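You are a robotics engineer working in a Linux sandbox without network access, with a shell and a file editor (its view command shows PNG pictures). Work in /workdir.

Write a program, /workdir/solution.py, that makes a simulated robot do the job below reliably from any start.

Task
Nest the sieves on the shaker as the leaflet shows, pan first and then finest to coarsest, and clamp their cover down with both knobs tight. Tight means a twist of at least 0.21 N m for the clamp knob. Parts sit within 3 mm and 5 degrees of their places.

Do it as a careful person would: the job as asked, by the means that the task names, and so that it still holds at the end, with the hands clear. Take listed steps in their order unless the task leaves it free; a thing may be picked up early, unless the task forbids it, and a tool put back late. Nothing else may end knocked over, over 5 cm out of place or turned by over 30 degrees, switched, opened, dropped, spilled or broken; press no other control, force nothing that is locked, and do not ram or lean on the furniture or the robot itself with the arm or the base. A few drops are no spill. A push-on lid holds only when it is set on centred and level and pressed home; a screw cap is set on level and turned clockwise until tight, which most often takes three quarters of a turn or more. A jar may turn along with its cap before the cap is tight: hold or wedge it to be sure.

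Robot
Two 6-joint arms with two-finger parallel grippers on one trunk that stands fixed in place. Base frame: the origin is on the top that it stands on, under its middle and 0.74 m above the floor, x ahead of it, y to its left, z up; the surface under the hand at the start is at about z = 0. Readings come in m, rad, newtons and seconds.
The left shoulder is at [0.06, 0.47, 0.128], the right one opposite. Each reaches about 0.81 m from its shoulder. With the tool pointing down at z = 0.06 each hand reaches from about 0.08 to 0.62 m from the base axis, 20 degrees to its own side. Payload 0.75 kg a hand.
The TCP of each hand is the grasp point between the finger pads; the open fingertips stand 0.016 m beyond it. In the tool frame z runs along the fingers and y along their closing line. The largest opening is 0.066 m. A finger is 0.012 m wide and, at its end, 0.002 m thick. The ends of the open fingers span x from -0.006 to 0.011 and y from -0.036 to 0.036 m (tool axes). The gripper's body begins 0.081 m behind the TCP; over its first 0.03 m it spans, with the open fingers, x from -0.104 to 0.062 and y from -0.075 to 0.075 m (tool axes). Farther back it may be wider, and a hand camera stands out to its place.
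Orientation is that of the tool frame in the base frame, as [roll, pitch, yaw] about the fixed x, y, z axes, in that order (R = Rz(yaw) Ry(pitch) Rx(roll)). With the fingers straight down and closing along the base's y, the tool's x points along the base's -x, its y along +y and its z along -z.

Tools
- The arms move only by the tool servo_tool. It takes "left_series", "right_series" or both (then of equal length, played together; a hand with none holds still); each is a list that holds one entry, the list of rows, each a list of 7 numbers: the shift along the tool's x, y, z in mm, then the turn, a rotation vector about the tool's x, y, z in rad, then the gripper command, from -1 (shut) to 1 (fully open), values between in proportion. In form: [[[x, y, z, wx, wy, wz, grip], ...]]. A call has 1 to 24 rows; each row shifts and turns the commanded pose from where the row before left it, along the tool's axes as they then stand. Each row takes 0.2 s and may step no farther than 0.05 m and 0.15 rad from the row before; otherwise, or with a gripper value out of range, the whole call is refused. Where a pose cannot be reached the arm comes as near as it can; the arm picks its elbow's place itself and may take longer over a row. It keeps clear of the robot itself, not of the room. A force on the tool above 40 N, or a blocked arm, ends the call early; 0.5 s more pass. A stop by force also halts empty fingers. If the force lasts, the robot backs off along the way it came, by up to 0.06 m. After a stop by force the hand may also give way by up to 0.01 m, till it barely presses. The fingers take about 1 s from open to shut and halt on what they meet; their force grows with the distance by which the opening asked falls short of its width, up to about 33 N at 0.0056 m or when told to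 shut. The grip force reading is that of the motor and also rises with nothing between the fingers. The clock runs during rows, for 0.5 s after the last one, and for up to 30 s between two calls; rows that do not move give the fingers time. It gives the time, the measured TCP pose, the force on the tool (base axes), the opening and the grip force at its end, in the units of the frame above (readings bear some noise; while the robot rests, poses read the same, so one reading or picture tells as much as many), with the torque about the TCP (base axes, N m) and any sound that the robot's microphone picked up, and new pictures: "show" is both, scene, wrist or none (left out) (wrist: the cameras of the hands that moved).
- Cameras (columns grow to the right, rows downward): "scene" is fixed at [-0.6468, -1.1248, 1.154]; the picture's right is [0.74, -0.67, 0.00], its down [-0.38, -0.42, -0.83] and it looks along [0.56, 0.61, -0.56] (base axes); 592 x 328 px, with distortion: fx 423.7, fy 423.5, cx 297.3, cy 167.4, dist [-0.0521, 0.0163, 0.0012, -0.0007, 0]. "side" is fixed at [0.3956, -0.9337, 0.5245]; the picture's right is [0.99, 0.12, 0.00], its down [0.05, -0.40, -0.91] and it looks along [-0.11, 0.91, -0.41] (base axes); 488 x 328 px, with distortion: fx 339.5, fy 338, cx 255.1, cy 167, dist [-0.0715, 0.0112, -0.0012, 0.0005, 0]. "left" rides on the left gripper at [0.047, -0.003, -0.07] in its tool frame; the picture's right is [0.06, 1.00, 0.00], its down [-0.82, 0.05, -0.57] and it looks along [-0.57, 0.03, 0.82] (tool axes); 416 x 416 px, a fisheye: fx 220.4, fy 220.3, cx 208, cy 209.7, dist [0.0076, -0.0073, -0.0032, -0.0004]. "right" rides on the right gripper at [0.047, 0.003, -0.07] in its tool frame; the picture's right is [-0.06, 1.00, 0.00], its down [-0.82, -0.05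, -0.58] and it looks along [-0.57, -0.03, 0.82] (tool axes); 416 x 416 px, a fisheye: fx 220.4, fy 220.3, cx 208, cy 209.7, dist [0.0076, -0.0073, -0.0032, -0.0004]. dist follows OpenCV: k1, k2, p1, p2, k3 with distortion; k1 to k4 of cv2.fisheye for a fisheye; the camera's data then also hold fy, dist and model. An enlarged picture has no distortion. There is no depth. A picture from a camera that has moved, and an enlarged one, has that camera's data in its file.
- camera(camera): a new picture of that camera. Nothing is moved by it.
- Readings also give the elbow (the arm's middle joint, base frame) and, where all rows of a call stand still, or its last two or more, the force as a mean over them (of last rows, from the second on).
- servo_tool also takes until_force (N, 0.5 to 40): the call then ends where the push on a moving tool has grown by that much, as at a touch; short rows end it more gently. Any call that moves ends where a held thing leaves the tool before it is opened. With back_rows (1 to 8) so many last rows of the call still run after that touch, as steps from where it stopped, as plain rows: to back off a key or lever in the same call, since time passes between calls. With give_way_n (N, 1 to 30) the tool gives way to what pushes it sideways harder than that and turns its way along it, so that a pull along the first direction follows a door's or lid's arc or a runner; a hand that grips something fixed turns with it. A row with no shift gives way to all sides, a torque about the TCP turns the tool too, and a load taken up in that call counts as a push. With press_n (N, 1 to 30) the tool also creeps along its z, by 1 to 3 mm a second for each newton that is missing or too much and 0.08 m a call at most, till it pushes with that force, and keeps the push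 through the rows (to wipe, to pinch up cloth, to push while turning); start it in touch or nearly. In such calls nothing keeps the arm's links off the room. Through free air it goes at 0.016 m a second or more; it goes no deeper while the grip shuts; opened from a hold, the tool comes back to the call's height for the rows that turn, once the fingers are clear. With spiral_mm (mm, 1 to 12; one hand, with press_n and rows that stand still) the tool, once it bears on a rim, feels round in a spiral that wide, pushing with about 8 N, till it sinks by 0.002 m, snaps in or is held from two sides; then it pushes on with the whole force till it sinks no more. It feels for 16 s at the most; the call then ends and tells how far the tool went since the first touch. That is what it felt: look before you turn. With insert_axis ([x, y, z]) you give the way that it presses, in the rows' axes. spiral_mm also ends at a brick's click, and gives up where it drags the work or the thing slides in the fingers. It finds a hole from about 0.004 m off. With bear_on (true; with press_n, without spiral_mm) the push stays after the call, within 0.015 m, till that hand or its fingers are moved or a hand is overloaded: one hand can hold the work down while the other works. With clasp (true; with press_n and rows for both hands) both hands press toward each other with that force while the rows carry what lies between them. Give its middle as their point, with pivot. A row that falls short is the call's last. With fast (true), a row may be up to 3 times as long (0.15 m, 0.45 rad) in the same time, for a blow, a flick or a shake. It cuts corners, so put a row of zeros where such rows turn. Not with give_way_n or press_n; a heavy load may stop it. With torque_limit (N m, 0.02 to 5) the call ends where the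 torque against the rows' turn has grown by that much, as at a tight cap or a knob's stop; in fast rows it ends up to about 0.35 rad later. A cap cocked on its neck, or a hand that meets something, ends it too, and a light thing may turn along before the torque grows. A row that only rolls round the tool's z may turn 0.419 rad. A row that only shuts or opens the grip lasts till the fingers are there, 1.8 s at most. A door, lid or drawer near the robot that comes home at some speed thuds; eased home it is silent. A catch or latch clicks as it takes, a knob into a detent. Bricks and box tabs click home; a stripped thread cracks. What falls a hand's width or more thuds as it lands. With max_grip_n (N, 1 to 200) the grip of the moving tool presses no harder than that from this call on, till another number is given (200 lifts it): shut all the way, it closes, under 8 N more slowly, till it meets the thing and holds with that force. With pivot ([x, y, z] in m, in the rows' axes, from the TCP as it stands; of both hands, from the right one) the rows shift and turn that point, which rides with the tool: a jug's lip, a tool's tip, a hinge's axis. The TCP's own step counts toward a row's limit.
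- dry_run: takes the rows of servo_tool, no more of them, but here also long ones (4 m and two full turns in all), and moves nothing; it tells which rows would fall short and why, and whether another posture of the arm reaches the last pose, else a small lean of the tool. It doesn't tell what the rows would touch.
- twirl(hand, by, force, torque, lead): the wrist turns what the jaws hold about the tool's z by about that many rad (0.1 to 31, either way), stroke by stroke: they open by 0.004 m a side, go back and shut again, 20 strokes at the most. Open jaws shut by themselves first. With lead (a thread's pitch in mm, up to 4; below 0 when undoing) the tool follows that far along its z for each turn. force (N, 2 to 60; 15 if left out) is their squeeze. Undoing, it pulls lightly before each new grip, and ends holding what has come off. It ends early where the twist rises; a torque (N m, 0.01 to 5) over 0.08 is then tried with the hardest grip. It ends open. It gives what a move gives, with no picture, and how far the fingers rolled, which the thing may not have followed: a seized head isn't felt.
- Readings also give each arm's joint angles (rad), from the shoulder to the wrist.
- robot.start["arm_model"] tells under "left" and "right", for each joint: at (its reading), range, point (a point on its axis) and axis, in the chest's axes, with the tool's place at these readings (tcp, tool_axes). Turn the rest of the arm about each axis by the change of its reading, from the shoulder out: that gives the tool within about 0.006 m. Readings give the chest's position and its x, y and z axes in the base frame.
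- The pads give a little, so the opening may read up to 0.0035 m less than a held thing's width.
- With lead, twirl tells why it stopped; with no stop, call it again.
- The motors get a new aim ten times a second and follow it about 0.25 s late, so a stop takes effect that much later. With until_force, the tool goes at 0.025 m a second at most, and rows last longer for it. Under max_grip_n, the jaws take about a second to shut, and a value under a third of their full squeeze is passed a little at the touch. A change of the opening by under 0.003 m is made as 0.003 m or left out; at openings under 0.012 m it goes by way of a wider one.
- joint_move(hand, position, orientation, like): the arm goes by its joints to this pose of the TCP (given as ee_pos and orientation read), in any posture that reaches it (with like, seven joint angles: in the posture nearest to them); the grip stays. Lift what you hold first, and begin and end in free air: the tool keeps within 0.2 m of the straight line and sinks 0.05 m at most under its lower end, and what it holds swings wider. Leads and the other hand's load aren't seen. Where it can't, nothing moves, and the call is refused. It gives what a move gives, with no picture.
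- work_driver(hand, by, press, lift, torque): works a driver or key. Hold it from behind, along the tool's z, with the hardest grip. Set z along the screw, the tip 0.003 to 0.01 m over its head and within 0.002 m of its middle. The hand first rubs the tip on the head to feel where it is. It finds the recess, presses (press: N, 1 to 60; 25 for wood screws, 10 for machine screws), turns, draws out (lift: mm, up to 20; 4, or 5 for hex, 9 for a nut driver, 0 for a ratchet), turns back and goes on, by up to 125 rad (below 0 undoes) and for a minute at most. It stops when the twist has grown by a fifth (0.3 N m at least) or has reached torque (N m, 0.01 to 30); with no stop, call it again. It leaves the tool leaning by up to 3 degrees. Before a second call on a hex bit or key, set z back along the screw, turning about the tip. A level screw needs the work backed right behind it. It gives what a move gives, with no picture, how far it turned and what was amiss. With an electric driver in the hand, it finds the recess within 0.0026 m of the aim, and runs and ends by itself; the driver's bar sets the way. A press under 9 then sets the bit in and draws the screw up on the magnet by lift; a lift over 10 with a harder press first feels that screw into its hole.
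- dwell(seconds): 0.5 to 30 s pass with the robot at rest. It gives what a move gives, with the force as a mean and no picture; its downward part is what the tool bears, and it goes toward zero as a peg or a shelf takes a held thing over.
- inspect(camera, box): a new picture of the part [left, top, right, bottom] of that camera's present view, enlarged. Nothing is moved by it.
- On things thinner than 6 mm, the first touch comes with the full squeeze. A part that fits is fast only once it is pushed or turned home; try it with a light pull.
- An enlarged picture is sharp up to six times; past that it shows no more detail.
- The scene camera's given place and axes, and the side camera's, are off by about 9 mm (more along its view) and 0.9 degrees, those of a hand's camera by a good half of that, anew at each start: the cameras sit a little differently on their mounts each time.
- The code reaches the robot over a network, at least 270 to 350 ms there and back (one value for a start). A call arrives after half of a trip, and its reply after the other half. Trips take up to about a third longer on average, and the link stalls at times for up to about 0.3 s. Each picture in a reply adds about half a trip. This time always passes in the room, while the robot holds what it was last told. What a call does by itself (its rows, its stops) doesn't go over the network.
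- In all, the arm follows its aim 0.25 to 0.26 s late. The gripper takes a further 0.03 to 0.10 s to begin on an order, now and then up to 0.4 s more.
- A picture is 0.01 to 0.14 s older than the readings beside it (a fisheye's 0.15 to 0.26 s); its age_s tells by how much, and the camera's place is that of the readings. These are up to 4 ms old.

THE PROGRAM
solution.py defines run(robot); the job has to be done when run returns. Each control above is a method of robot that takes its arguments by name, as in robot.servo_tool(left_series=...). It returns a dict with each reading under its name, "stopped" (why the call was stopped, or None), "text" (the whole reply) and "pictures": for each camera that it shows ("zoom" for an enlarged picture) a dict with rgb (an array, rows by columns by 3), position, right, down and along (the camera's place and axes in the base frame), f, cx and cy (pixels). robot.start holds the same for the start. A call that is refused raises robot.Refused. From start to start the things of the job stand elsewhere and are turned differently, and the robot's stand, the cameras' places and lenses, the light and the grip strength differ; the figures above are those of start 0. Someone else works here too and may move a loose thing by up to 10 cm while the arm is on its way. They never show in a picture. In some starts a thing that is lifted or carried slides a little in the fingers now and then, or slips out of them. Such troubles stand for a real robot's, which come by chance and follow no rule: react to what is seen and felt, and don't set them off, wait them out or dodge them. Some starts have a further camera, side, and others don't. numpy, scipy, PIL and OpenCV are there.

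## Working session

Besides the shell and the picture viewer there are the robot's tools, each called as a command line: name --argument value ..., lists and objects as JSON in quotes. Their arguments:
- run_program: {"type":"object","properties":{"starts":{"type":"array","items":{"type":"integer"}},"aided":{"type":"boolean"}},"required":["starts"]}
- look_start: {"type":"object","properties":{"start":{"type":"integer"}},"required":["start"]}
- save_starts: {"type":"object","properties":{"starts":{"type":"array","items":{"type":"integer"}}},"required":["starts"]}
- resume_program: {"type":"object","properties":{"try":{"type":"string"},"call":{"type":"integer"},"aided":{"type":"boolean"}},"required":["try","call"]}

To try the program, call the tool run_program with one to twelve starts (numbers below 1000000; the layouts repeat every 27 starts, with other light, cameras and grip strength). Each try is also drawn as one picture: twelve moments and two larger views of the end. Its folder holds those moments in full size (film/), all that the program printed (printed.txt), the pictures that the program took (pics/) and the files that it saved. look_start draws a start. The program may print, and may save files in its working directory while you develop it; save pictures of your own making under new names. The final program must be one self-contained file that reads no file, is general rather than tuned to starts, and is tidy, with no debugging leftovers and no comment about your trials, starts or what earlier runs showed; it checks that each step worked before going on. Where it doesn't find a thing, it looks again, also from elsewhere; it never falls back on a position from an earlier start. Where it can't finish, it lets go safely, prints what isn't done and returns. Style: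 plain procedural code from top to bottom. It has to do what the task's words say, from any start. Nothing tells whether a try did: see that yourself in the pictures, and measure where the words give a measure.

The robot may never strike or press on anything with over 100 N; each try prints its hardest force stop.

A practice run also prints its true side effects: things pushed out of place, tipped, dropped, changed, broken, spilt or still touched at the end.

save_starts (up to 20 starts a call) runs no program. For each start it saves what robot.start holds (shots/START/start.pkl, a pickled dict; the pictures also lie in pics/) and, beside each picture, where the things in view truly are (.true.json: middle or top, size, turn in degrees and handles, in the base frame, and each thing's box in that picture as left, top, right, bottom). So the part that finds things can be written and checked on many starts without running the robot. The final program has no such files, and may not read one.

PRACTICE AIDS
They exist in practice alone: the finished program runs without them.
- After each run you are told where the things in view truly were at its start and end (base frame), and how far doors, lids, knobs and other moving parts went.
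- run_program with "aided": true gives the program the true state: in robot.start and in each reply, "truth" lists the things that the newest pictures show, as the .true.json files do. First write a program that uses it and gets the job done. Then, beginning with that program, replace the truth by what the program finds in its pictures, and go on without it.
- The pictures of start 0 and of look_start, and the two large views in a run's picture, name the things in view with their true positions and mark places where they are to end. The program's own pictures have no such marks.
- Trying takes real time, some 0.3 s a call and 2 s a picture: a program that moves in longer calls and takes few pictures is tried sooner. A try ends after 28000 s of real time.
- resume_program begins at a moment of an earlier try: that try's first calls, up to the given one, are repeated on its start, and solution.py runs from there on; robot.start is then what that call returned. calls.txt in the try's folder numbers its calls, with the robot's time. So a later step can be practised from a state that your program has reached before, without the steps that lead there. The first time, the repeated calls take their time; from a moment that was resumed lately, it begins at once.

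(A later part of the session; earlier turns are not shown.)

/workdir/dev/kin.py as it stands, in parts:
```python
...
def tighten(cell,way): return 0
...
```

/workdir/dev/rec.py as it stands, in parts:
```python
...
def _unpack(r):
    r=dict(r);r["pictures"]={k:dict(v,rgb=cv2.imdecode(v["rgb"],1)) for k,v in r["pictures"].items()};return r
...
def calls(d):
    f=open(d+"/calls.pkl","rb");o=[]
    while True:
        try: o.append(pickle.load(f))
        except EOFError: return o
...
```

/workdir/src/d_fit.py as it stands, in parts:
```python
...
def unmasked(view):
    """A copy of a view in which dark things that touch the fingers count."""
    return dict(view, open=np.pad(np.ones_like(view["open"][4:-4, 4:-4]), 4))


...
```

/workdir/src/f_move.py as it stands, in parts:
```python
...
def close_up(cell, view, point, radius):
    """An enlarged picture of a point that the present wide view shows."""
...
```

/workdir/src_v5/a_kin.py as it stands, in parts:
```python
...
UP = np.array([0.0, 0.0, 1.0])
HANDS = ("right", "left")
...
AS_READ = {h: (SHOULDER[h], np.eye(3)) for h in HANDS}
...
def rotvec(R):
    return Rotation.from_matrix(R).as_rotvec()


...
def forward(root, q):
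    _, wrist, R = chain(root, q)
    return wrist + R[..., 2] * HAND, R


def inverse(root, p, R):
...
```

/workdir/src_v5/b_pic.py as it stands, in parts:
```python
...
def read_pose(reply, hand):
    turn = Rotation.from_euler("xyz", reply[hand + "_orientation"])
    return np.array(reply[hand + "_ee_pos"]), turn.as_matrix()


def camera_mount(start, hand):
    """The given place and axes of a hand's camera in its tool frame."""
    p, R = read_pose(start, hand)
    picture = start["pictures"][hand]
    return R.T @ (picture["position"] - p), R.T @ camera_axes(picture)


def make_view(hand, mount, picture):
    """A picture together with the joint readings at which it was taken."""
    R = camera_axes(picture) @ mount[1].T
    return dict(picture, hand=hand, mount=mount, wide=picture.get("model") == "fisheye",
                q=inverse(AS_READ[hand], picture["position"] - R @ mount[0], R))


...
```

```bash
cd /workdir; cat src/g_carry.py; cat dev/rec.py dev/full.py; cat dev/kin.py
```

```text
# ---------------------------------------------------------------- picking and carrying

PAD = np.array([0.0025, 0, 0.009])
# Where the pads meet each thing, in its own axes, and how wide the fingers are opened for it.
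RIM_GRIPS = [(0, 0.0487, 0.0235), (0, -0.0487, 0.0235)], 0.026
GRIPS = {"sieve": RIM_GRIPS, "pan": RIM_GRIPS, "cover": ([(0, 0, 0.021)], 0.04), "knob": ([(0, 0, 0.0145)], 0.044),
         "bar": ([(x, 0, 0.011) for x in (-0.07, -0.05, -0.03, 0, 0.03, 0.05, 0.07)], 0.049)}
TILTS = np.radians(np.arange(-45, 51, 5))
EMPTY = 0.0005


def compose(a, b):
    """The pose b, given in the frame a, as seen from outside. Each may be one pose or many."""
    return a[0] + (a[1] @ b[0][..., None])[..., 0], a[1] @ b[1]


def invert(a):
    return -a[1].T @ a[0], a[1].T


def pose(thing):
    return thing["p"], thing["R"]


def holds(name):
    """Ways to hold a thing: poses of the tool in its axes, how well each is liked, and which are steady.

    The others, the bar by an end or a knob askew, only serve to get a thing out of a cramped place."""
    ways = [(*point, tilt, 0) for point in GRIPS[kind_of(name)][0] for tilt in TILTS]
    if name in KNOBS:
        ways += [(0, 0, 0.0145 + 0.009 * abs(roll), tilt, roll) for roll in (-0.4, -0.22, 0.22, 0.4) for tilt in TILTS[7:18]]
    points, tilts, rolls = np.array(ways)[:, :3], *np.array(ways)[:, 3:].T
    R = Rotation.from_rotvec(np.outer(rolls, [1, 0, 0])).as_matrix() @ leaning(0 * tilts, tilts)
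    liking = (1 - 0.45 * np.abs(tilts - 0.45) - 3 * (tilts - 0.72).clip(0)) * (1 - 150 * points[:, 0] ** 2 - abs(rolls))
    return (points - R @ PAD, R), liking, (np.abs(points[:, 0]) < 0.04) & (rolls == 0)


def turned_holds(name, hold):
    """A hold, or many, in all the turns about the thing's upright axis that come to the same."""
    turns = rz(np.radians(np.arange(0, 360, {"bar": 180, "knob": 5}.get(kind_of(name), 10))))
    return compose((np.zeros(3), turns), (hold[0][..., None, :], hold[1][..., None, :, :]))


def ease(cell, hand, name, p, R, height):
    """How roomy and how well within reach these tool poses are, also when raised; zero where they won't do."""
    merit = np.full(p.shape[:-1], 0.03)
    for lifted, opening in ((height, OPEN), (0, GRIPS[kind_of(name)][1])):
        q = posture(cell, hand, p + lifted * UP, R)
        merit = np.minimum(merit, 0.1 * slack(hand, q - cell.errors[hand][:6]) - 0.0015)
        live = merit > 0
        gap = clearance(cell, hand, q[live], opening, grasping=name)
        merit[live] = np.minimum(merit[live], np.maximum(gap - 0.002, 0.2 * (gap + 0.004)))
    return merit.clip(0) * (1 - 0.1 * (np.abs(q[..., 5]) - 1.2).clip(0) - 0.7 * (1.1 - q[..., 2]).clip(0, 1))


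def hover(name, p):
    """How far a thing at this place is lifted to be clear of what is round it."""
    return 0.056 if name == "bar" and p[2] > 0.05 else 0.04


def access(cell, name, place):
    """The ease of each hold on a thing at this pose, by hand, hold and turn.

    A bar that is wedged aslant on a rod comes free only if it is lifted by its low end."""
    ways, liking, steady = holds(name)
    p, R = compose(place, turned_holds(name, ways))
    allowed = steady[:, None] | (place[0][2] < 0.05)
    if name == "bar" and place[0][2] > 0.05 and abs(place[1][2, 0]) > 0.09:
        allowed = (p + R @ PAD - place[0]) @ place[1][:, 0] * np.sign(place[1][2, 0]) < -0.04
    return np.array([ease(cell, hand, name, p, R, hover(name, place[0])) for hand in HANDS]) * liking[:, None] * allowed


def link(a, b):
    """For each hand and hold, how well it serves at two places with this access."""
    a, b = a.max(2), b.max(2)
    return np.minimum(a, b) * (1 + 10 * (a + b))


def free_spots(cell, name, count):
    """Poses on the open table, within the arms' reach, where a thing can be set down."""
    spots = cell.random.uniform([0.12, -0.5, 0.004], [0.55, 0.5, 0.004], (1500, 3))
    size = {"bar": 0.1, "knob": 0.03}.get(kind_of(name), 0.055)
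    room = distance(obstacles(cell, [name])[1:], spots) - size
    spots = spots[room > min(0.04, np.percentile(room, 90))][:count] * [1, 1, 0]
    return [(spot, rz(cell.random.uniform(0, np.pi))) for spot in spots]


def plan(cell, name, goal):
    """The hand and hold with which to take a thing, and a stop on the table if no hold serves well all the way."""
    here, there = access(cell, name, pose(cell.things[name])), access(cell, name, goal)
    merits, stop = link(here, there), None
    best = 1.7 * merits.max()
    if merits.max() < 0.012:
        for spot in free_spots(cell, name, 60 if name == "bar" else 25):
            midway = access(cell, name, spot)
            first, second = link(here, midway), link(midway, there).max()
            merit = min(first.max(), second) + 0.01 * second
            if merit > best and second > 1.7 * link(here, there).max():
                best, merits, stop = merit, first, spot
    if merits.max() <= 0:
        raise Trouble(f"the {name} is out of reach")
    k, way = np.unravel_index(merits.argmax(), merits.shape)
    p, R = turned_holds(name, holds(name)[0])
    turn = here[k, way].argmax()
    log(name, HANDS[k], "merit %.4f" % merits.max(), "tilt", np.degrees(np.arcsin(holds(name)[0][1][way][0, 2])).round(), "stop", stop and stop[0], "call", cell.robot.n)
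    return HANDS[k], (p[way, turn], R[way, turn]), stop


def in_the_way(cell, name):
    """The loose thing, if any, that keeps the hands from this one."""
    thing = cell.things[name]
    best, culprit = 2 * access(cell, name, pose(thing)).max() + 0.002, None
    if best > 0.01:
        return None
    for near in list(cell.things.values()):
        if near["name"] not in (name, "shaker") and near["p"][2] < 0.02 and np.linalg.norm(near["p"] - thing["p"]) < 0.25:
            del cell.things[near["name"]]
            merit = access(cell, name, pose(thing)).max()
            cell.things[near["name"]] = near
            if merit > best and access(cell, near["name"], pose(near)).max() > 0:
                best, culprit = merit, near["name"]
    return culprit


def move_aside(cell, name, away_from):
    """Set a thing down in the open, where it is easy to take again."""
    here = access(cell, name, pose(cell.things[name]))
    spots = [spot for spot in free_spots(cell, name, 30) if np.linalg.norm(spot[0] - away_from) > 0.22]
    if not spots:
        raise Trouble(f"there is no room for the {name}")
    easy = [access(cell, name, spot) for spot in spots]
    goal = spots[np.argmax([link(here, there).max() * there.max((1, 2)).sum() for there in easy])]
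    hand, hold, stop = plan(cell, name, goal)
    pick(cell, hand, name, hold)
    set_down(cell, hand, stop or goal)


def check_place(cell, hand, name):
    """Measure where a thing stands, from the hand above it."""
    view, thing = snapshot(cell, hand), cell.things[name]
    seen = refit([view], cell.errors, thing, UNSURE if thing["p"][2] > 0.003 or lean(thing) > 0.03 else NEARLY_THERE)
    log("   hover", name, ((seen["p"] - thing["p"]) * 1e3).round(1), round(seen["match"], 2), seen["count"])
    keep(cell, [view], [seen])
    if seen["match"] < SEEN:
        forget(cell, name)
        raise Trouble(f"the {name} is not where it was")
    cell.things[name] = seen


def load_pose(cell, hand):
    """The load as a thing in the room."""
    load = cell.arm[hand].load
    p, R = compose(tool(cell, hand), pose(load))
    return dict(load, p=p, R=R)


def in_fingers(cell, hand, slide, swing):
    """How far the load may be off its guess if it can slide between the pads and swing about them."""
    p, R = tool(cell, hand)
    lever = load_pose(cell, hand)["p"] - p - R @ PAD
    turns = R * [0.025, swing, 0.025]
    return np.block([[R * [slide, 0.0012, slide], np.cross(turns.T, lever).T], [np.zeros((3, 3)), turns]])


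def measure_load(cell, hand, strict=True):
    """Measure how the load sits in the fingers. Gives the view. If strict, it must be seen as well as felt."""
    arm, view = cell.arm[hand], snapshot(cell, hand)
    guess, views = load_pose(cell, hand), [view]
    if guess["name"] in KNOBS:
        views = [unmasked(view), unmasked(close_up(cell, view, guess["p"] + 0.012 * UP, 0.024))]
    seen = refit(views, cell.errors, guess, in_fingers(cell, hand, 0.0025, 0.06))
    if seen["match"] < 0.7:
        slid = refit(views, cell.errors, guess, in_fingers(cell, hand, 0.007, 0.25), 60)
        seen = slid if slid["match"] > seen["match"] + 0.05 else seen
    log("   load", ((seen["p"] - guess["p"]) * 1e3).round(1), "turn", np.degrees(rotvec(seen["R"] @ guess["R"].T)).round(1), round(seen["match"], 2), seen["count"], "width", arm.width)
    keep(cell, views, [seen])
    if arm.width < EMPTY or (strict and seen["match"] < SEEN):
        raise Trouble(f"the {guess['name']} is not in the fingers as it should be")
    if seen["match"] >= SEEN:
        p, R = compose(invert(tool(cell, hand)), pose(seen))
        arm.load = dict(name=seen["name"], p=p, R=R)
    return view


def pick(cell, hand, name, hold):
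    arm = cell.arm[hand]
    p, R = compose(pose(cell.things[name]), hold)
    arm.opening = OPEN
    travel(cell, hand, posture(cell, hand, p + 0.04 * UP, R))
    check_place(cell, hand, name)
    p, R = compose(pose(cell.things[name]), hold)
    arm.opening = GRIPS[kind_of(name)][1]
    line(cell, hand, p + 0.022 * UP, R, 0.01)
    settle(cell, hand, p + 0.022 * UP, R, PAD[None], 0.002, 0.003)
    line(cell, hand, p, R, 0.006)
    settle(cell, hand, p, R, PAD[None], 0.0015, 0.0015, tries=4)
    set_opening(cell, hand, 0)
    thing = cell.things.pop(name)
    p, R = compose(invert(tool(cell, hand)), pose(thing))
    arm.load = dict(name=name, p=p, R=R)
    rise(cell, hand, hover(name, thing["p"]))
    measure_load(cell, hand)


def holding_at(cell, hand, p, R):
    """The tool pose that brings the load to this pose."""
    return compose((p, R), invert(pose(cell.arm[hand].load)))


def carry(cell, hand, goal, height):
    """Carry the load to this height above a pose, or a turn of it that comes to the same. Gives the pose taken.

    It stays level on the way unless there is no such path."""
    load = cell.arm[hand].load
    p, R = compose(goal, turned_holds(load["name"], invert(pose(load))))
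    merits = ease(cell, hand, load["name"], p, R, height)
    merits *= 1 - 0.03 * np.abs(posture(cell, hand, p, R) - joints(cell, hand)).sum(1)
    best = np.argsort(-merits)[:min(3, (merits > 0).sum())]
    for level, k in [(level, k) for level in (True, False) for k in best]:
        above = p[k] + height * UP, R[k]
        try:
            legs = level_route(cell, hand, *above) if level else free_route(cell, hand, posture(cell, hand, *above))
        except Trouble:
            continue
        if not level: log("   not level")
        follow(cell, hand, legs, 0.02)
        return compose((p[k], R[k]), pose(load))
    raise Trouble(f"the {load['name']} cannot be set there as it is held")


def lower_to(cell, hand, p, R, step, within=None, **bounds):
    """Bring the load straight to a pose, to within so much if that is given."""
    line(cell, hand, *holding_at(cell, hand, p, R), step)
    if within:
        load = cell.arm[hand].load
        ends = np.outer((1, -1), load["R"][:, 0]) * (ROD_APART if load["name"] == "bar" else 0)
        settle(cell, hand, *holding_at(cell, hand, p, R), load["p"] + ends, within, **bounds)


def release(cell, hand):
    """Let go of the load where it is, and lift the fingers clear."""
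    arm, thing = cell.arm[hand], load_pose(cell, hand)
    arm.load, cell.things[thing["name"]] = None, thing
    set_opening(cell, hand, GRIPS[kind_of(thing["name"])][1])
    rise(cell, hand, 0.038)
    arm.opening = OPEN


def set_down(cell, hand, spot):
    """Set the load on the table."""
    name = cell.arm[hand].load["name"]
    p, R = carry(cell, hand, spot, 0.04)
    measure_load(cell, hand, strict=False)
    lower_to(cell, hand, p + 0.01 * UP, R, 0.008)
    lower_to(cell, hand, p - 0.002 * UP, R, 0.003)
    release(cell, hand)
    cell.things[name].update(p=cell.things[name]["p"] * [1, 1, 0], R=R)


def unload(cell, hand):
    """Set the load on the table, at the nearest roomy spot that it can be carried to."""
    load = cell.arm[hand].load
    spots, ways = free_spots(cell, load["name"], 150), turned_holds(load["name"], invert(pose(load)))
    merits = [min(ease(cell, hand, load["name"], *compose(spot, ways), 0.04).max(), 0.02)
              - 0.01 * np.linalg.norm(spot[0] - tool(cell, hand)[0]) for spot in spots]
    set_down(cell, hand, spots[cell.random.choice(np.argsort(merits)[-4:])])


def let_down(cell, hand):
    """Lower the load straight onto what is under it, and let go."""
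    load, drops = load_pose(cell, hand), np.arange(0, 0.5, 0.002)
    spheres = load_spheres(load["name"])
    middles = spheres[:, :3] @ load["R"].T + load["p"] - drops[:, None, None] * UP
    rests = (distance(obstacles(cell), middles) < spheres[:, 3]).any(1)
    lower_to(cell, hand, load["p"] - drops[rests.argmax()] * UP, load["R"], 0.005)
    release(cell, hand)



# ---- dev only
import pickle, os, sys, time
np.set_printoptions(precision=4, suppress=True, linewidth=200)
LOG=open("log.txt","a") if os.path.exists(".link") else sys.stdout
def log(*a): print(*a,file=LOG,flush=True)
def _pack(r):
    r=dict(r);r.pop("text",None);r["pictures"]={k:dict(v,rgb=cv2.imencode(".png",v["rgb"])[1]) for k,v in (r.get("pictures") or {}).items()};return r
def _unpack(r):
    r=dict(r);r["pictures"]={k:dict(v,rgb=cv2.imdecode(v["rgb"],1)) for k,v in r["pictures"].items()};return r
class Rec:
    def __init__(s,robot):
        s.robot=robot;s.start=robot.start;s.Refused=robot.Refused;s.f=open("calls.pkl","wb");s.n=0;s.put("start",{},robot.start)
    def put(s,n,k,r): pickle.dump((n,k,r if isinstance(r,str) else _pack(r)),s.f);s.f.flush();s.last=r
    def __getattr__(s,n):
        def call(**k):
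            s.n+=1
            try: r=getattr(s.robot,n)(**k)
            except s.Refused as e: s.put(n,k,str(e));log("REFUSED",n,e);raise
            s.put(n,k,r)
            for l in (r.get('text') or '').split('\n'):
                if any(w in l for w in ('sound','thud','crack','click','heard')): log('SOUND call',s.n,l[:200])
            if r.get("stopped"): log("call",s.n,"stopped:",r["stopped"])
            return r
        return call
def calls(d):
    f=open(d+"/calls.pkl","rb");o=[]
    while True:
        try: o.append(pickle.load(f))
        except EOFError: return o
class End(BaseException): pass
class Replay:
    class Refused(Exception): pass
    def __init__(s,d): s.c=calls(d);s.start=_unpack(s.c[0][2]);s.n=0;s.last=s.start
    def __getattr__(s,n):
        def call(**k):
            s.n+=1
            if s.n>=len(s.c) or s.c[s.n][0]!=n: raise End(s.n,n)
            if isinstance(s.c[s.n][2],str): raise s.Refused(s.c[s.n][2])
            s.last=_unpack(s.c[s.n][2]);return s.last
        return call
def save(cell,tag):
    d=dict(vars(cell));r=d.pop('robot');d['views']=[{k:v for k,v in w.items() if k not in('F','open')} for w in d.get('views',[])]
    pickle.dump(d,open(f'cell_{tag}.pkl','wb'));log('SAVED',tag,'call',r.n+getattr(cell,'n0',0),'clock',r.last.get('clock'))
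def restore(path,robot,dev=False):
    cell=SimpleNamespace(**pickle.load(open(path,'rb')));cell.robot=robot
    cell.caution=getattr(cell,'caution',0.0);cell.errors={h:np.append(e,np.zeros(ERRORS-len(e))) for h,e in cell.errors.items()}
    if dev:
        for v in cell.views: develop(v,cell.tint[v['hand']])
    return cell
def drawn(view,errors,things,k=2,w=1.5):
    im=cv2.resize(view['rgb'],None,fx=k,fy=k,interpolation=cv2.INTER_CUBIC).copy();place,axes=eye(view,errors[view['hand']])
    for t in things:
        if not shows(view,place,axes,t): continue
        ww=window_for(view,w);P,_,off,clear,ins=measure(view,place,axes,t,ww)
        for u,o,c,i in zip(lens(view,(P-place)@axes),off,clear,ins):
            if i: cv2.circle(im,tuple(np.int32(np.clip(((u+0.5)*k-0.5)*16,-1e6,1e6))),20,(0,255,255) if c>0.3 and abs(o)<ww else (255,0,255),-1,cv2.LINE_AA,4)
    return im
KEPT=[0]
def keep(cell,views,things):
    for v in views:
        KEPT[0]+=1;cv2.imwrite(f'k{KEPT[0]:03d}_{things[0]["name"].replace(" ","")}.jpg',drawn(v,cell.errors,things)[...,::-1])
        pickle.dump(({k:x for k,x in v.items() if k not in('F','open')},things,dict(cell.errors),cell.tint),open(f'k{KEPT[0]:03d}.pkl','wb'))
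    t=[(x['name'][-5:],x['centre'],x.get('tilt')) for x in cell.robot.last.get('truth') or [] if x['centre'][2]>0.02 and 'leaf' not in x['name']]
    log('      k',KEPT[0],'call',cell.robot.n,t[-1:] if t else '',DEBUG.pop('settle',''))
DEBUG={}
def truth_of(cell):
    return [(x['name'][-4:],round(x['centre'][2]*1e3),x['yaw'],x.get('tilt')) for x in cell.robot.last.get('truth') or [] if ('knob' in x['name'] or 'bar' in x['name']) and x['centre'][2]>0.1]
def run(robot):
    work(new_cell(Rec(robot)))
# kinematic dry simulation of the whole job: python kin.py first last [seed]
exec(open('/workdir/dev/env.py').read())
import json
os.chdir('/tmp')
class Fake:
    class Refused(Exception): pass
    def __init__(s): s.n=0;s.q={h:mirrored(h,PARKED) for h in HANDS};s.w={h:OPEN for h in HANDS};s.last={'stopped':None};s.worst=[1,''];s.rows=0
    def reply(s):
        r={'stopped':None}
        for h in HANDS:
            p,R=forward(AS_READ[h],s.q[h]);r.update({h+'_joint angles':0,h+'_ee_pos':p,h+'_orientation':Rotation.from_matrix(R).as_euler('xyz'),h+'_gripper_width':max(s.w[h],0.003),h+'_force':[0,0,0],h+'_wrist_torque':[0,0,0]})
        return r
    def dwell(s,**k): return s.reply()
    def joint_move(s,hand,position,orientation): s.q[hand]=inverse(AS_READ[hand],np.array(position),Rotation.from_euler('xyz',orientation).as_matrix());return s.reply()
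    def servo_tool(s,**k):
        s.n+=1
        for h in HANDS:
            if h+'_series' in k:
                p,R=forward(AS_READ[h],s.q[h])
                for row in k[h+'_series'][0]:
                    s.rows+=1;assert np.linalg.norm(row[:3])<=50 and np.linalg.norm(row[3:6])<=0.15
                    p=p+R@np.array(row[:3])/1e3;R=R@rot(row[3:6]);s.w[h]=(row[6]+1)*OPEN/2
                    if mirrored(h,inverse(AS_READ[h],p,R))[0]>1.34: print('WAIST')
                s.q[h]=inverse(AS_READ[h],p,R)
        return s.reply()
friction=lambda q:(np.zeros(6),np.zeros(6))
snapshot=lambda *a:None
keep=save=lambda *a:None
hidden_by=lambda *a:None
refit=lambda v,e,g,*a:dict(g,match=0.8,count=99)
measure_load=lambda *a,**k:None
def measure_gap(cell,way): return cell.things[way.name]['p'][2]-0.2225
def tighten(cell,way): return 0
OUT=[]
def log(*a):
    if not str(a[0]).startswith('  '): OUT.append(' '.join(map(str,a)))
MOUNT=restore('/workdir/runs/029_start24/cell_0.pkl',None).mount
LAY=pickle.load(open('/workdir/dev/layouts.pkl','rb'))
for s in [int(x) for x in sys.argv[1].split(',')] if ',' in sys.argv[1] else [s for s in range(int(sys.argv[1]),int(sys.argv[2])) if s in LAY]:
    seed=int(sys.argv[3]) if len(sys.argv)>3 else 0;rnd=np.random.default_rng(seed*100+s)
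    things,leaf=LAY[s];things={k:dict(v) for k,v in things.items()}
    r=Fake();cell=SimpleNamespace(mount=MOUNT,robot=r,things=things,missing={},caution=0.0,leaflet=leaf,random=np.random.default_rng(seed),errors={h:rnd.normal(size=ERRORS)*ERROR_SPREAD*0.4 for h in HANDS},arm={h:SimpleNamespace(opening=OPEN,sent=OPEN,load=None,lost=False,parked=True,aim=r.q[h],side=np.zeros(6)) for h in HANDS})
    note(cell,r.reply());OUT.clear();moved=[]
    if seed:
        for name in rnd.permutation(LOOSE)[:4]:
            for _ in range(50):
                t=things[name];p=t['p']+rz(rnd.uniform(0,7))[:,0]*rnd.uniform(0.04,0.1);c=dict(t,p=p);sp=load_spheres(name);pts=sp[:,:3]@c['R'].T+p
                if (distance(obstacles(cell,[name])[1:],pts)-sp[:,3]).min()>0.015 and p[0]<0.63: things[str(name)]=c;moved.append(str(name));break
    if things[KNOBS[0]]["p"][1]>things[KNOBS[1]]["p"][1]: things.update({a:dict(things[b],name=a) for a,b in(KNOBS,KNOBS[::-1])})
    t=time.process_time();pos={k:v['p'][:2].round(2) for k,v in things.items()};work(cell,1)
    low=[l for l in OUT if 'TROUBLE' in l or 'in the way' in l or ('merit' in l and (float(l.split('merit ')[1][:6])<0.007))]
    print(s,'cpu %.0f'%(time.process_time()-t),'rows',r.rows,'stops',[l.split(' merit')[0] for l in OUT if 'stop [' in l],'tilts',[int(float(l.split('tilt ')[1].split()[0])) for l in OUT if 'tilt ' in l],*['\n     '+l[:100] for l in low[:5]],pos if any('TROUBLE' in l for l in low) else '',flush=True)
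```

```bash
cd /workdir; cat dev/env.py; cat dev/t64.py; cat > dev/t66.py <<'E'
exec(open('/workdir/dev/env.py').read())
D=[];E=[]
for d in sys.argv[1:]:
    c=calls(d)
    for i,(n,k,r) in enumerate(c):
        if n=='camera' and c[i-1][0]=='dwell' and not isinstance(c[i-2][2],str):
            h=k['camera'];key=h+'_joint angles'
            if key not in c[i-2][2]: continue
            a=inverse(AS_READ[h],*read_pose(c[i-2][2],h));b=inverse(AS_READ[h],*read_pose(c[i-1][2],h))
            m=camera_mount(_unpack(c[0][2]),h);v=make_view(h,m,r['pictures'][h])
            D.append(np.abs(a-b).max());E.append(np.abs(v['q']-b).max())
D=np.array(D);E=np.array(E)
print(len(D),np.percentile(D,[50,75,90,97,99,100]),np.percentile(E,[50,75,90,97,99,100]))
for lo,hi in((0,.001),(.001,.002),(.002,.004),(.004,.008),(.008,1)):
    m=(D>=lo)&(D<hi);print(lo,m.sum(),np.percentile(E[m],[50,90,100]) if m.any() else '')
E
cd dev; python t66.py ../runs/036_start{27,28,32,34,37}
```

```text
import glob,sys
for f in sorted(glob.glob('/workdir/src/*.py')): exec(compile(open(f).read(),f,'exec'))
exec(open('/workdir/dev/rec.py').read())
sys.path.insert(0,'/workdir/dev');from sheet import sheet
def pics(d):
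    o=[]
    for i,(n,k,r) in enumerate(calls(d)):
        if isinstance(r,str) or n=='start': continue
        for c,v in _unpack(r)['pictures'].items(): o.append((i,c,v))
    return o
TRUE=['pan','blue','green','yellow','orange','red','cover','bar','knob1','knob2']
def survey_views(d,n=16):
    C=calls(d);st=_unpack(C[0][2]);M={h:camera_mount(st,h) for h in HANDS}
    V=[make_view(c,M[c],p) for i,c,p in pics(d) if c in HANDS][:n]
    for h in HANDS:
        t=table_tint([v for v in V if v['hand']==h])
        for v in V:
            if v['hand']==h: develop(v,t);v['tint']=t
    return V
def truth(d):
    out={}
    for n,k,r in calls(d):
        if isinstance(r,str): continue
        t=r.get('truth')
        if t and len(t)>=10 and 'pan' in t[0]['name'] and 'knob' in t[9]['name']: out={a:(np.array(b['centre']),b['yaw']) for a,b in zip(TRUE,t)}
    return out
def aims(d,cell=None):
    cmd={h:forward(h,cell.arm[h].aim) for h in HANDS} if cell else {};o=[]
    for i,(n,k,r) in enumerate(calls(d)):
        if isinstance(r,str): continue
        if n=='joint_move': cmd[k['hand']]=np.array(k['position']),Rotation.from_euler('xyz',k['orientation']).as_matrix()
        for h in HANDS:
            if n=='servo_tool' and h+'_series' in k:
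                p,R=cmd[h]
                for row in k[h+'_series'][0]: p=p+R@np.array(row[:3])/1e3;R=R@rot(row[3:6])
                cmd[h]=p,R;o.append((i,h,len(k[h+'_series'][0]),inverse(h,p,R),inverse(h,*read_pose(r,h))))
                if r['stopped']: cmd[h]=read_pose(r,h)
            elif n=='dwell' and o and o[-1][1]==h: o.append((i,h,0,inverse(h,*cmd[h]),inverse(h,*read_pose(r,h))))
    return o
import glob,re,sys
import numpy as np
for d in sys.argv[1:]:
    o=[];first=None;n=0
    for l in open(d+'/log.txt'):
        m=re.match(r'\s+(tight|loose) idle (\S+) (\[.*?\)\]) (.*)',l)
        if not m: continue
        v=np.array([a for a,b in eval(m[3])])+float(m[2]);n+=len(v)
        if first is None: first=v
        if m[1]=='tight':
            k=len(v)-1;o.append('%3d steps: first %.2f before %.2f end %.2f idle %s'%(n,first[min(max(k-1,0),len(first)-1)],v[k-1] if k else np.nan,v[k],m[2]));first=None;n=0
    print(d[9:],' | '.join(o))
453 [0.0027 0.0042 0.0063 0.0088 0.011  0.0149] [0.005  0.0075 0.0105 0.0143 0.0168 0.0218]
0 46 [0.0056 0.0139 0.0218]
0.001 114 [0.0049 0.0091 0.0171]
0.002 167 [0.0046 0.0092 0.0148]
0.004 105 [0.0052 0.0123 0.0215]
0.008 21 [0.005  0.0101 0.0117]
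```

```bash
cd /workdir/dev; cat > t67.py <<'E'
exec(open('/workdir/dev/env.py').read())
c=calls(sys.argv[1]);st=_unpack(c[0][2])
for i in range(int(sys.argv[2]),int(sys.argv[3])):
    n,k,r=c[i]
    if isinstance(r,str): continue
    h=k.get('camera') or k.get('hand') or ('left' if 'left_series' in k else 'right' if 'right_series' in k else h)
    s=''
    if h+'_joint angles' in r: s+=f" q {inverse(AS_READ[h],*read_pose(r,h))} p {np.array(r[h+'_ee_pos'])} t {r.get('clock')}"
    for cam,p in r['pictures'].items():
        v=make_view(h,camera_mount(st,h),p);s+=f" pic {v['q']} age {p.get('age_s')} {p['position']} {p['right']}"
    print(i,n,h,s)
E
python t67.py ../runs/036_start34 364 385
```

```text
Traceback (most recent call last):
  File "/workdir/dev/t67.py", line 6, in <module>
    h=k.get('camera') or k.get('hand') or ('left' if 'left_series' in k else 'right' if 'right_series' in k else h)
                                                                                                                 ^
NameError: name 'h' is not defined
```

```bash
cd /workdir/dev; sed -i 's/^c=calls/h="right";c=calls/' t67.py; python t67.py ../runs/036_start34 362 385
```

```text
362 servo_tool right  q [ 0.7707  0.4064  0.8779  0.0415  1.4925 -0.2563] p [ 0.4361 -0.0933  0.2784] t 707.4
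363 servo_tool right  q [ 0.7709  0.4076  0.8749  0.0352  1.4928 -0.2546] p [ 0.4372 -0.0938  0.2788] t 708.9
364 dwell right  q [ 0.7708  0.4082  0.8731  0.0353  1.4939 -0.2547] p [ 0.4373 -0.0938  0.279 ] t 710.3
365 camera right  pic [ 0.7717  0.4065  0.8758  0.036   1.4939 -0.2538] age 0.22 [ 0.3957 -0.1504  0.3276] [-0.8207  0.5702 -0.0358]
366 servo_tool right  q [ 0.3089 -0.097   2.3663  0.6646  0.7879 -1.6965] p [ 0.3156 -0.2968  0.0635] t 719.7
367 dwell right  q [ 0.309  -0.0975  2.3697  0.6653  0.7827 -1.6964] p [ 0.3155 -0.2972  0.0628] t 721.1
368 camera right  pic [ 0.3104 -0.1018  2.3736  0.664   0.7822 -1.6936] age 0.241 [ 0.3082 -0.3725  0.1024] [-0.9963  0.0862 -0.0029]
369 servo_tool right  q [ 0.3155 -0.0436  2.3971  0.702   0.7427 -1.7466] p [ 0.3093 -0.2969  0.0419] t 723.8
370 servo_tool right  q [ 0.318  -0.0413  2.4003  0.7175  0.7299 -1.7644] p [ 0.3104 -0.2954  0.0412] t 725.2
371 servo_tool right  q [ 0.3182  0.0204  2.4159  0.7799  0.6731 -1.8459] p [ 0.3118 -0.2949  0.022 ] t 726.9
372 servo_tool right  q [ 0.3197  0.0194  2.4209  0.7904  0.6657 -1.8509] p [ 0.3115 -0.2944  0.0216] t 728.4
373 servo_tool right  q [ 0.3191 -0.0927  2.363   0.6475  0.7885 -1.6753] p [ 0.3143 -0.296   0.062 ] t 730.2
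374 dwell right  q [ 0.3216 -0.0925  2.3593  0.6428  0.7898 -1.6701] p [ 0.3148 -0.2955  0.0626] t 731.7
375 camera right  pic [ 0.3225 -0.0968  2.3639  0.6442  0.7888 -1.671 ] age 0.247 [ 0.3084 -0.3703  0.1031] [-0.9969  0.0783  0.0034]
376 inspect right  pic [ 0.3224 -0.1022  2.3632  0.6424  0.7855 -1.6645] age 0.232 [ 0.3089 -0.3704  0.1047] [-0.9965  0.0845 -0.0027]
377 dwell right  q [ 0.3205 -0.0986  2.3595  0.6433  0.7859 -1.6679] p [ 0.3161 -0.2957  0.0644] t 735.2
378 servo_tool right  q [ 0.3211 -0.1659  2.3072  0.575   0.8781 -1.5818] p [ 0.3177 -0.2962  0.0943] t 736.9
379 servo_tool right  q [ 0.3278 -0.057   2.3289  0.6483  0.6573 -1.4435] p [ 0.3484 -0.2941  0.0611] t 739.3
380 dwell right  q [ 0.3297 -0.0563  2.331   0.6512  0.6523 -1.4399] p [ 0.3483 -0.2937  0.0605] t 740.6
381 camera right  pic [ 0.3318 -0.0584  2.3337  0.6502  0.6516 -1.4381] age 0.23 [ 0.3225 -0.3646  0.1   ] [-0.9419  0.3359 -0.0003]
382 inspect right  pic [ 0.3319 -0.0583  2.3341  0.6503  0.6514 -1.4381] age 0.249 [ 0.3224 -0.3646  0.0999] [-0.9419  0.3359 -0.0001]
383 servo_tool right  q [ 0.3445  0.0157  2.3686  0.7576  0.5628 -1.5607] p [ 0.346  -0.2896  0.0331] t 743.6
384 servo_tool right  q [ 0.3471  0.0499  2.3768  0.8003  0.5363 -1.6122] p [ 0.3454 -0.2889  0.0219] t 745.5
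```

```bash
cd /workdir/dev; cat > t66.py <<'E'
exec(open('/workdir/dev/env.py').read())
for d in sys.argv[1:]:
    c=calls(d);D={h:[] for h in HANDS}
    for i,(n,k,r) in enumerate(c):
        if n=='camera' and c[i-1][0]=='dwell':
            h=k['camera'];p,R=read_pose(c[i-1][2],h)
            m=camera_mount(_unpack(c[0][2]),h);v=make_view(h,m,r['pictures'][h]);p2,R2=forward(AS_READ[h],v['q'])
            D[h].append([*(R.T@(p2-p)*1e3),*rotvec(R.T@R2)*1e3])
    for h in HANDS:
        a=np.array(D[h]);med=np.median(a,0);print(d[-8:],h,len(a),med.round(2),'sd',a.std(0).round(2),'max',np.abs(a-med).max(0).round(1))
E
python t66.py ../runs/036_start{27,28,32,34,37}
```

```text
_start27 right 39 [ 0.62 -0.2  -0.21 -1.33 -1.03  0.29] sd [0.53 0.46 0.47 0.89 0.98 0.6 ] max [1.4 1.3 1.  2.5 2.4 1.6]
_start27 left 50 [-0.89  0.62  0.24 -0.61 -1.18 -0.61] sd [0.64 0.75 0.48 0.98 0.81 0.74] max [1.5 1.8 1.3 2.2 1.6 2. ]
_start28 right 39 [ 0.41  0.3  -0.42 -0.56 -0.57 -0.86] sd [0.4  0.45 0.33 0.77 0.91 0.63] max [1.2 1.7 0.7 2.7 1.8 1.5]
_start28 left 50 [-0.92  0.55  0.46  0.21 -0.46 -0.49] sd [0.69 0.55 0.41 0.9  0.76 0.78] max [1.6 1.5 1.  2.1 2.1 1.8]
_start32 right 38 [ 0.59 -0.69  0.22 -0.74 -0.11 -0.82] sd [0.62 0.56 0.43 0.82 0.91 0.82] max [1.7 1.3 1.1 2.1 2.4 2.9]
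_start32 left 52 [-0.06  0.53  0.35 -0.68  0.4  -0.24] sd [0.54 0.99 0.44 0.98 0.82 0.63] max [1.4 1.7 1.7 2.5 1.9 2. ]
_start34 right 49 [-0.21  0.76 -0.17 -0.65  0.14  0.19] sd [0.41 0.55 0.24 0.68 0.61 0.56] max [1.1 1.  0.6 1.4 1.3 1.4]
_start34 left 42 [-0.87 -0.74 -0.02 -0.57  0.35  0.11] sd [0.58 0.45 0.34 0.73 0.61 0.64] max [1.2 1.4 0.7 2.8 1.3 1.5]
_start37 right 42 [-0.74  0.03  0.57  0.75 -0.56 -0.11] sd [0.64 0.4  0.44 0.76 0.68 0.59] max [1.7 1.3 1.2 1.4 1.7 1.3]
_start37 left 52 [-0.23 -0.85 -0.26  0.02 -0.1   0.28] sd [0.66 0.68 0.33 0.78 0.57 0.66] max [1.4 1.5 0.9 2.  1.3 1.7]
```

```bash
cd /workdir; python - <<'E'
p='src/g_carry.py';s=open(p).read()
s=s.replace('''        views = [unmasked(view), unmasked(close_up(cell, view, guess["p"] + 0.012 * UP, 0.024))]
''','''        views = [unmasked(view), unmasked(dict(close_up(cell, view, guess["p"] + 0.012 * UP, 0.024), q=view["q"]))]
''')
open(p,'w').write(s)
p='dev/kin.py';s=open(p).read()
s=s.replace("def tighten(cell,way): return 0","def tighten(cell,way): cell.things[way.name]['p'][2]=0.2225")
open(p,'w').write(s)
E
./b.sh full; cd dev; OMP_NUM_THREADS=1 timeout 500 python kin.py 2,3,4; nproc
```

```text
The nest is clamped and both knobs are tight.
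2 cpu 16 rows 2549 stops ['orange right'] tilts [40, 40, 40, 35, 25, 25, 40, 25, 30, 40, 30, 35] 
     bar right merit 0.0037 tilt 40.0 stop None call 0 
The nest is clamped and both knobs are tight.
3 cpu 18 rows 2316 stops ['knob 2 right'] tilts [40, -10, 35, 25, 45, 25, 25, 25, 40, 25, 25] 
The nest is clamped and both knobs are tight.
4 cpu 41 rows 2435 stops ['orange right'] tilts [35, 40, 40, 35, 25, 25, 30, 25, 25, 20, 40, 35] 
     knob 2 left merit 0.0009 tilt 35.0 stop None call 0 
2
```

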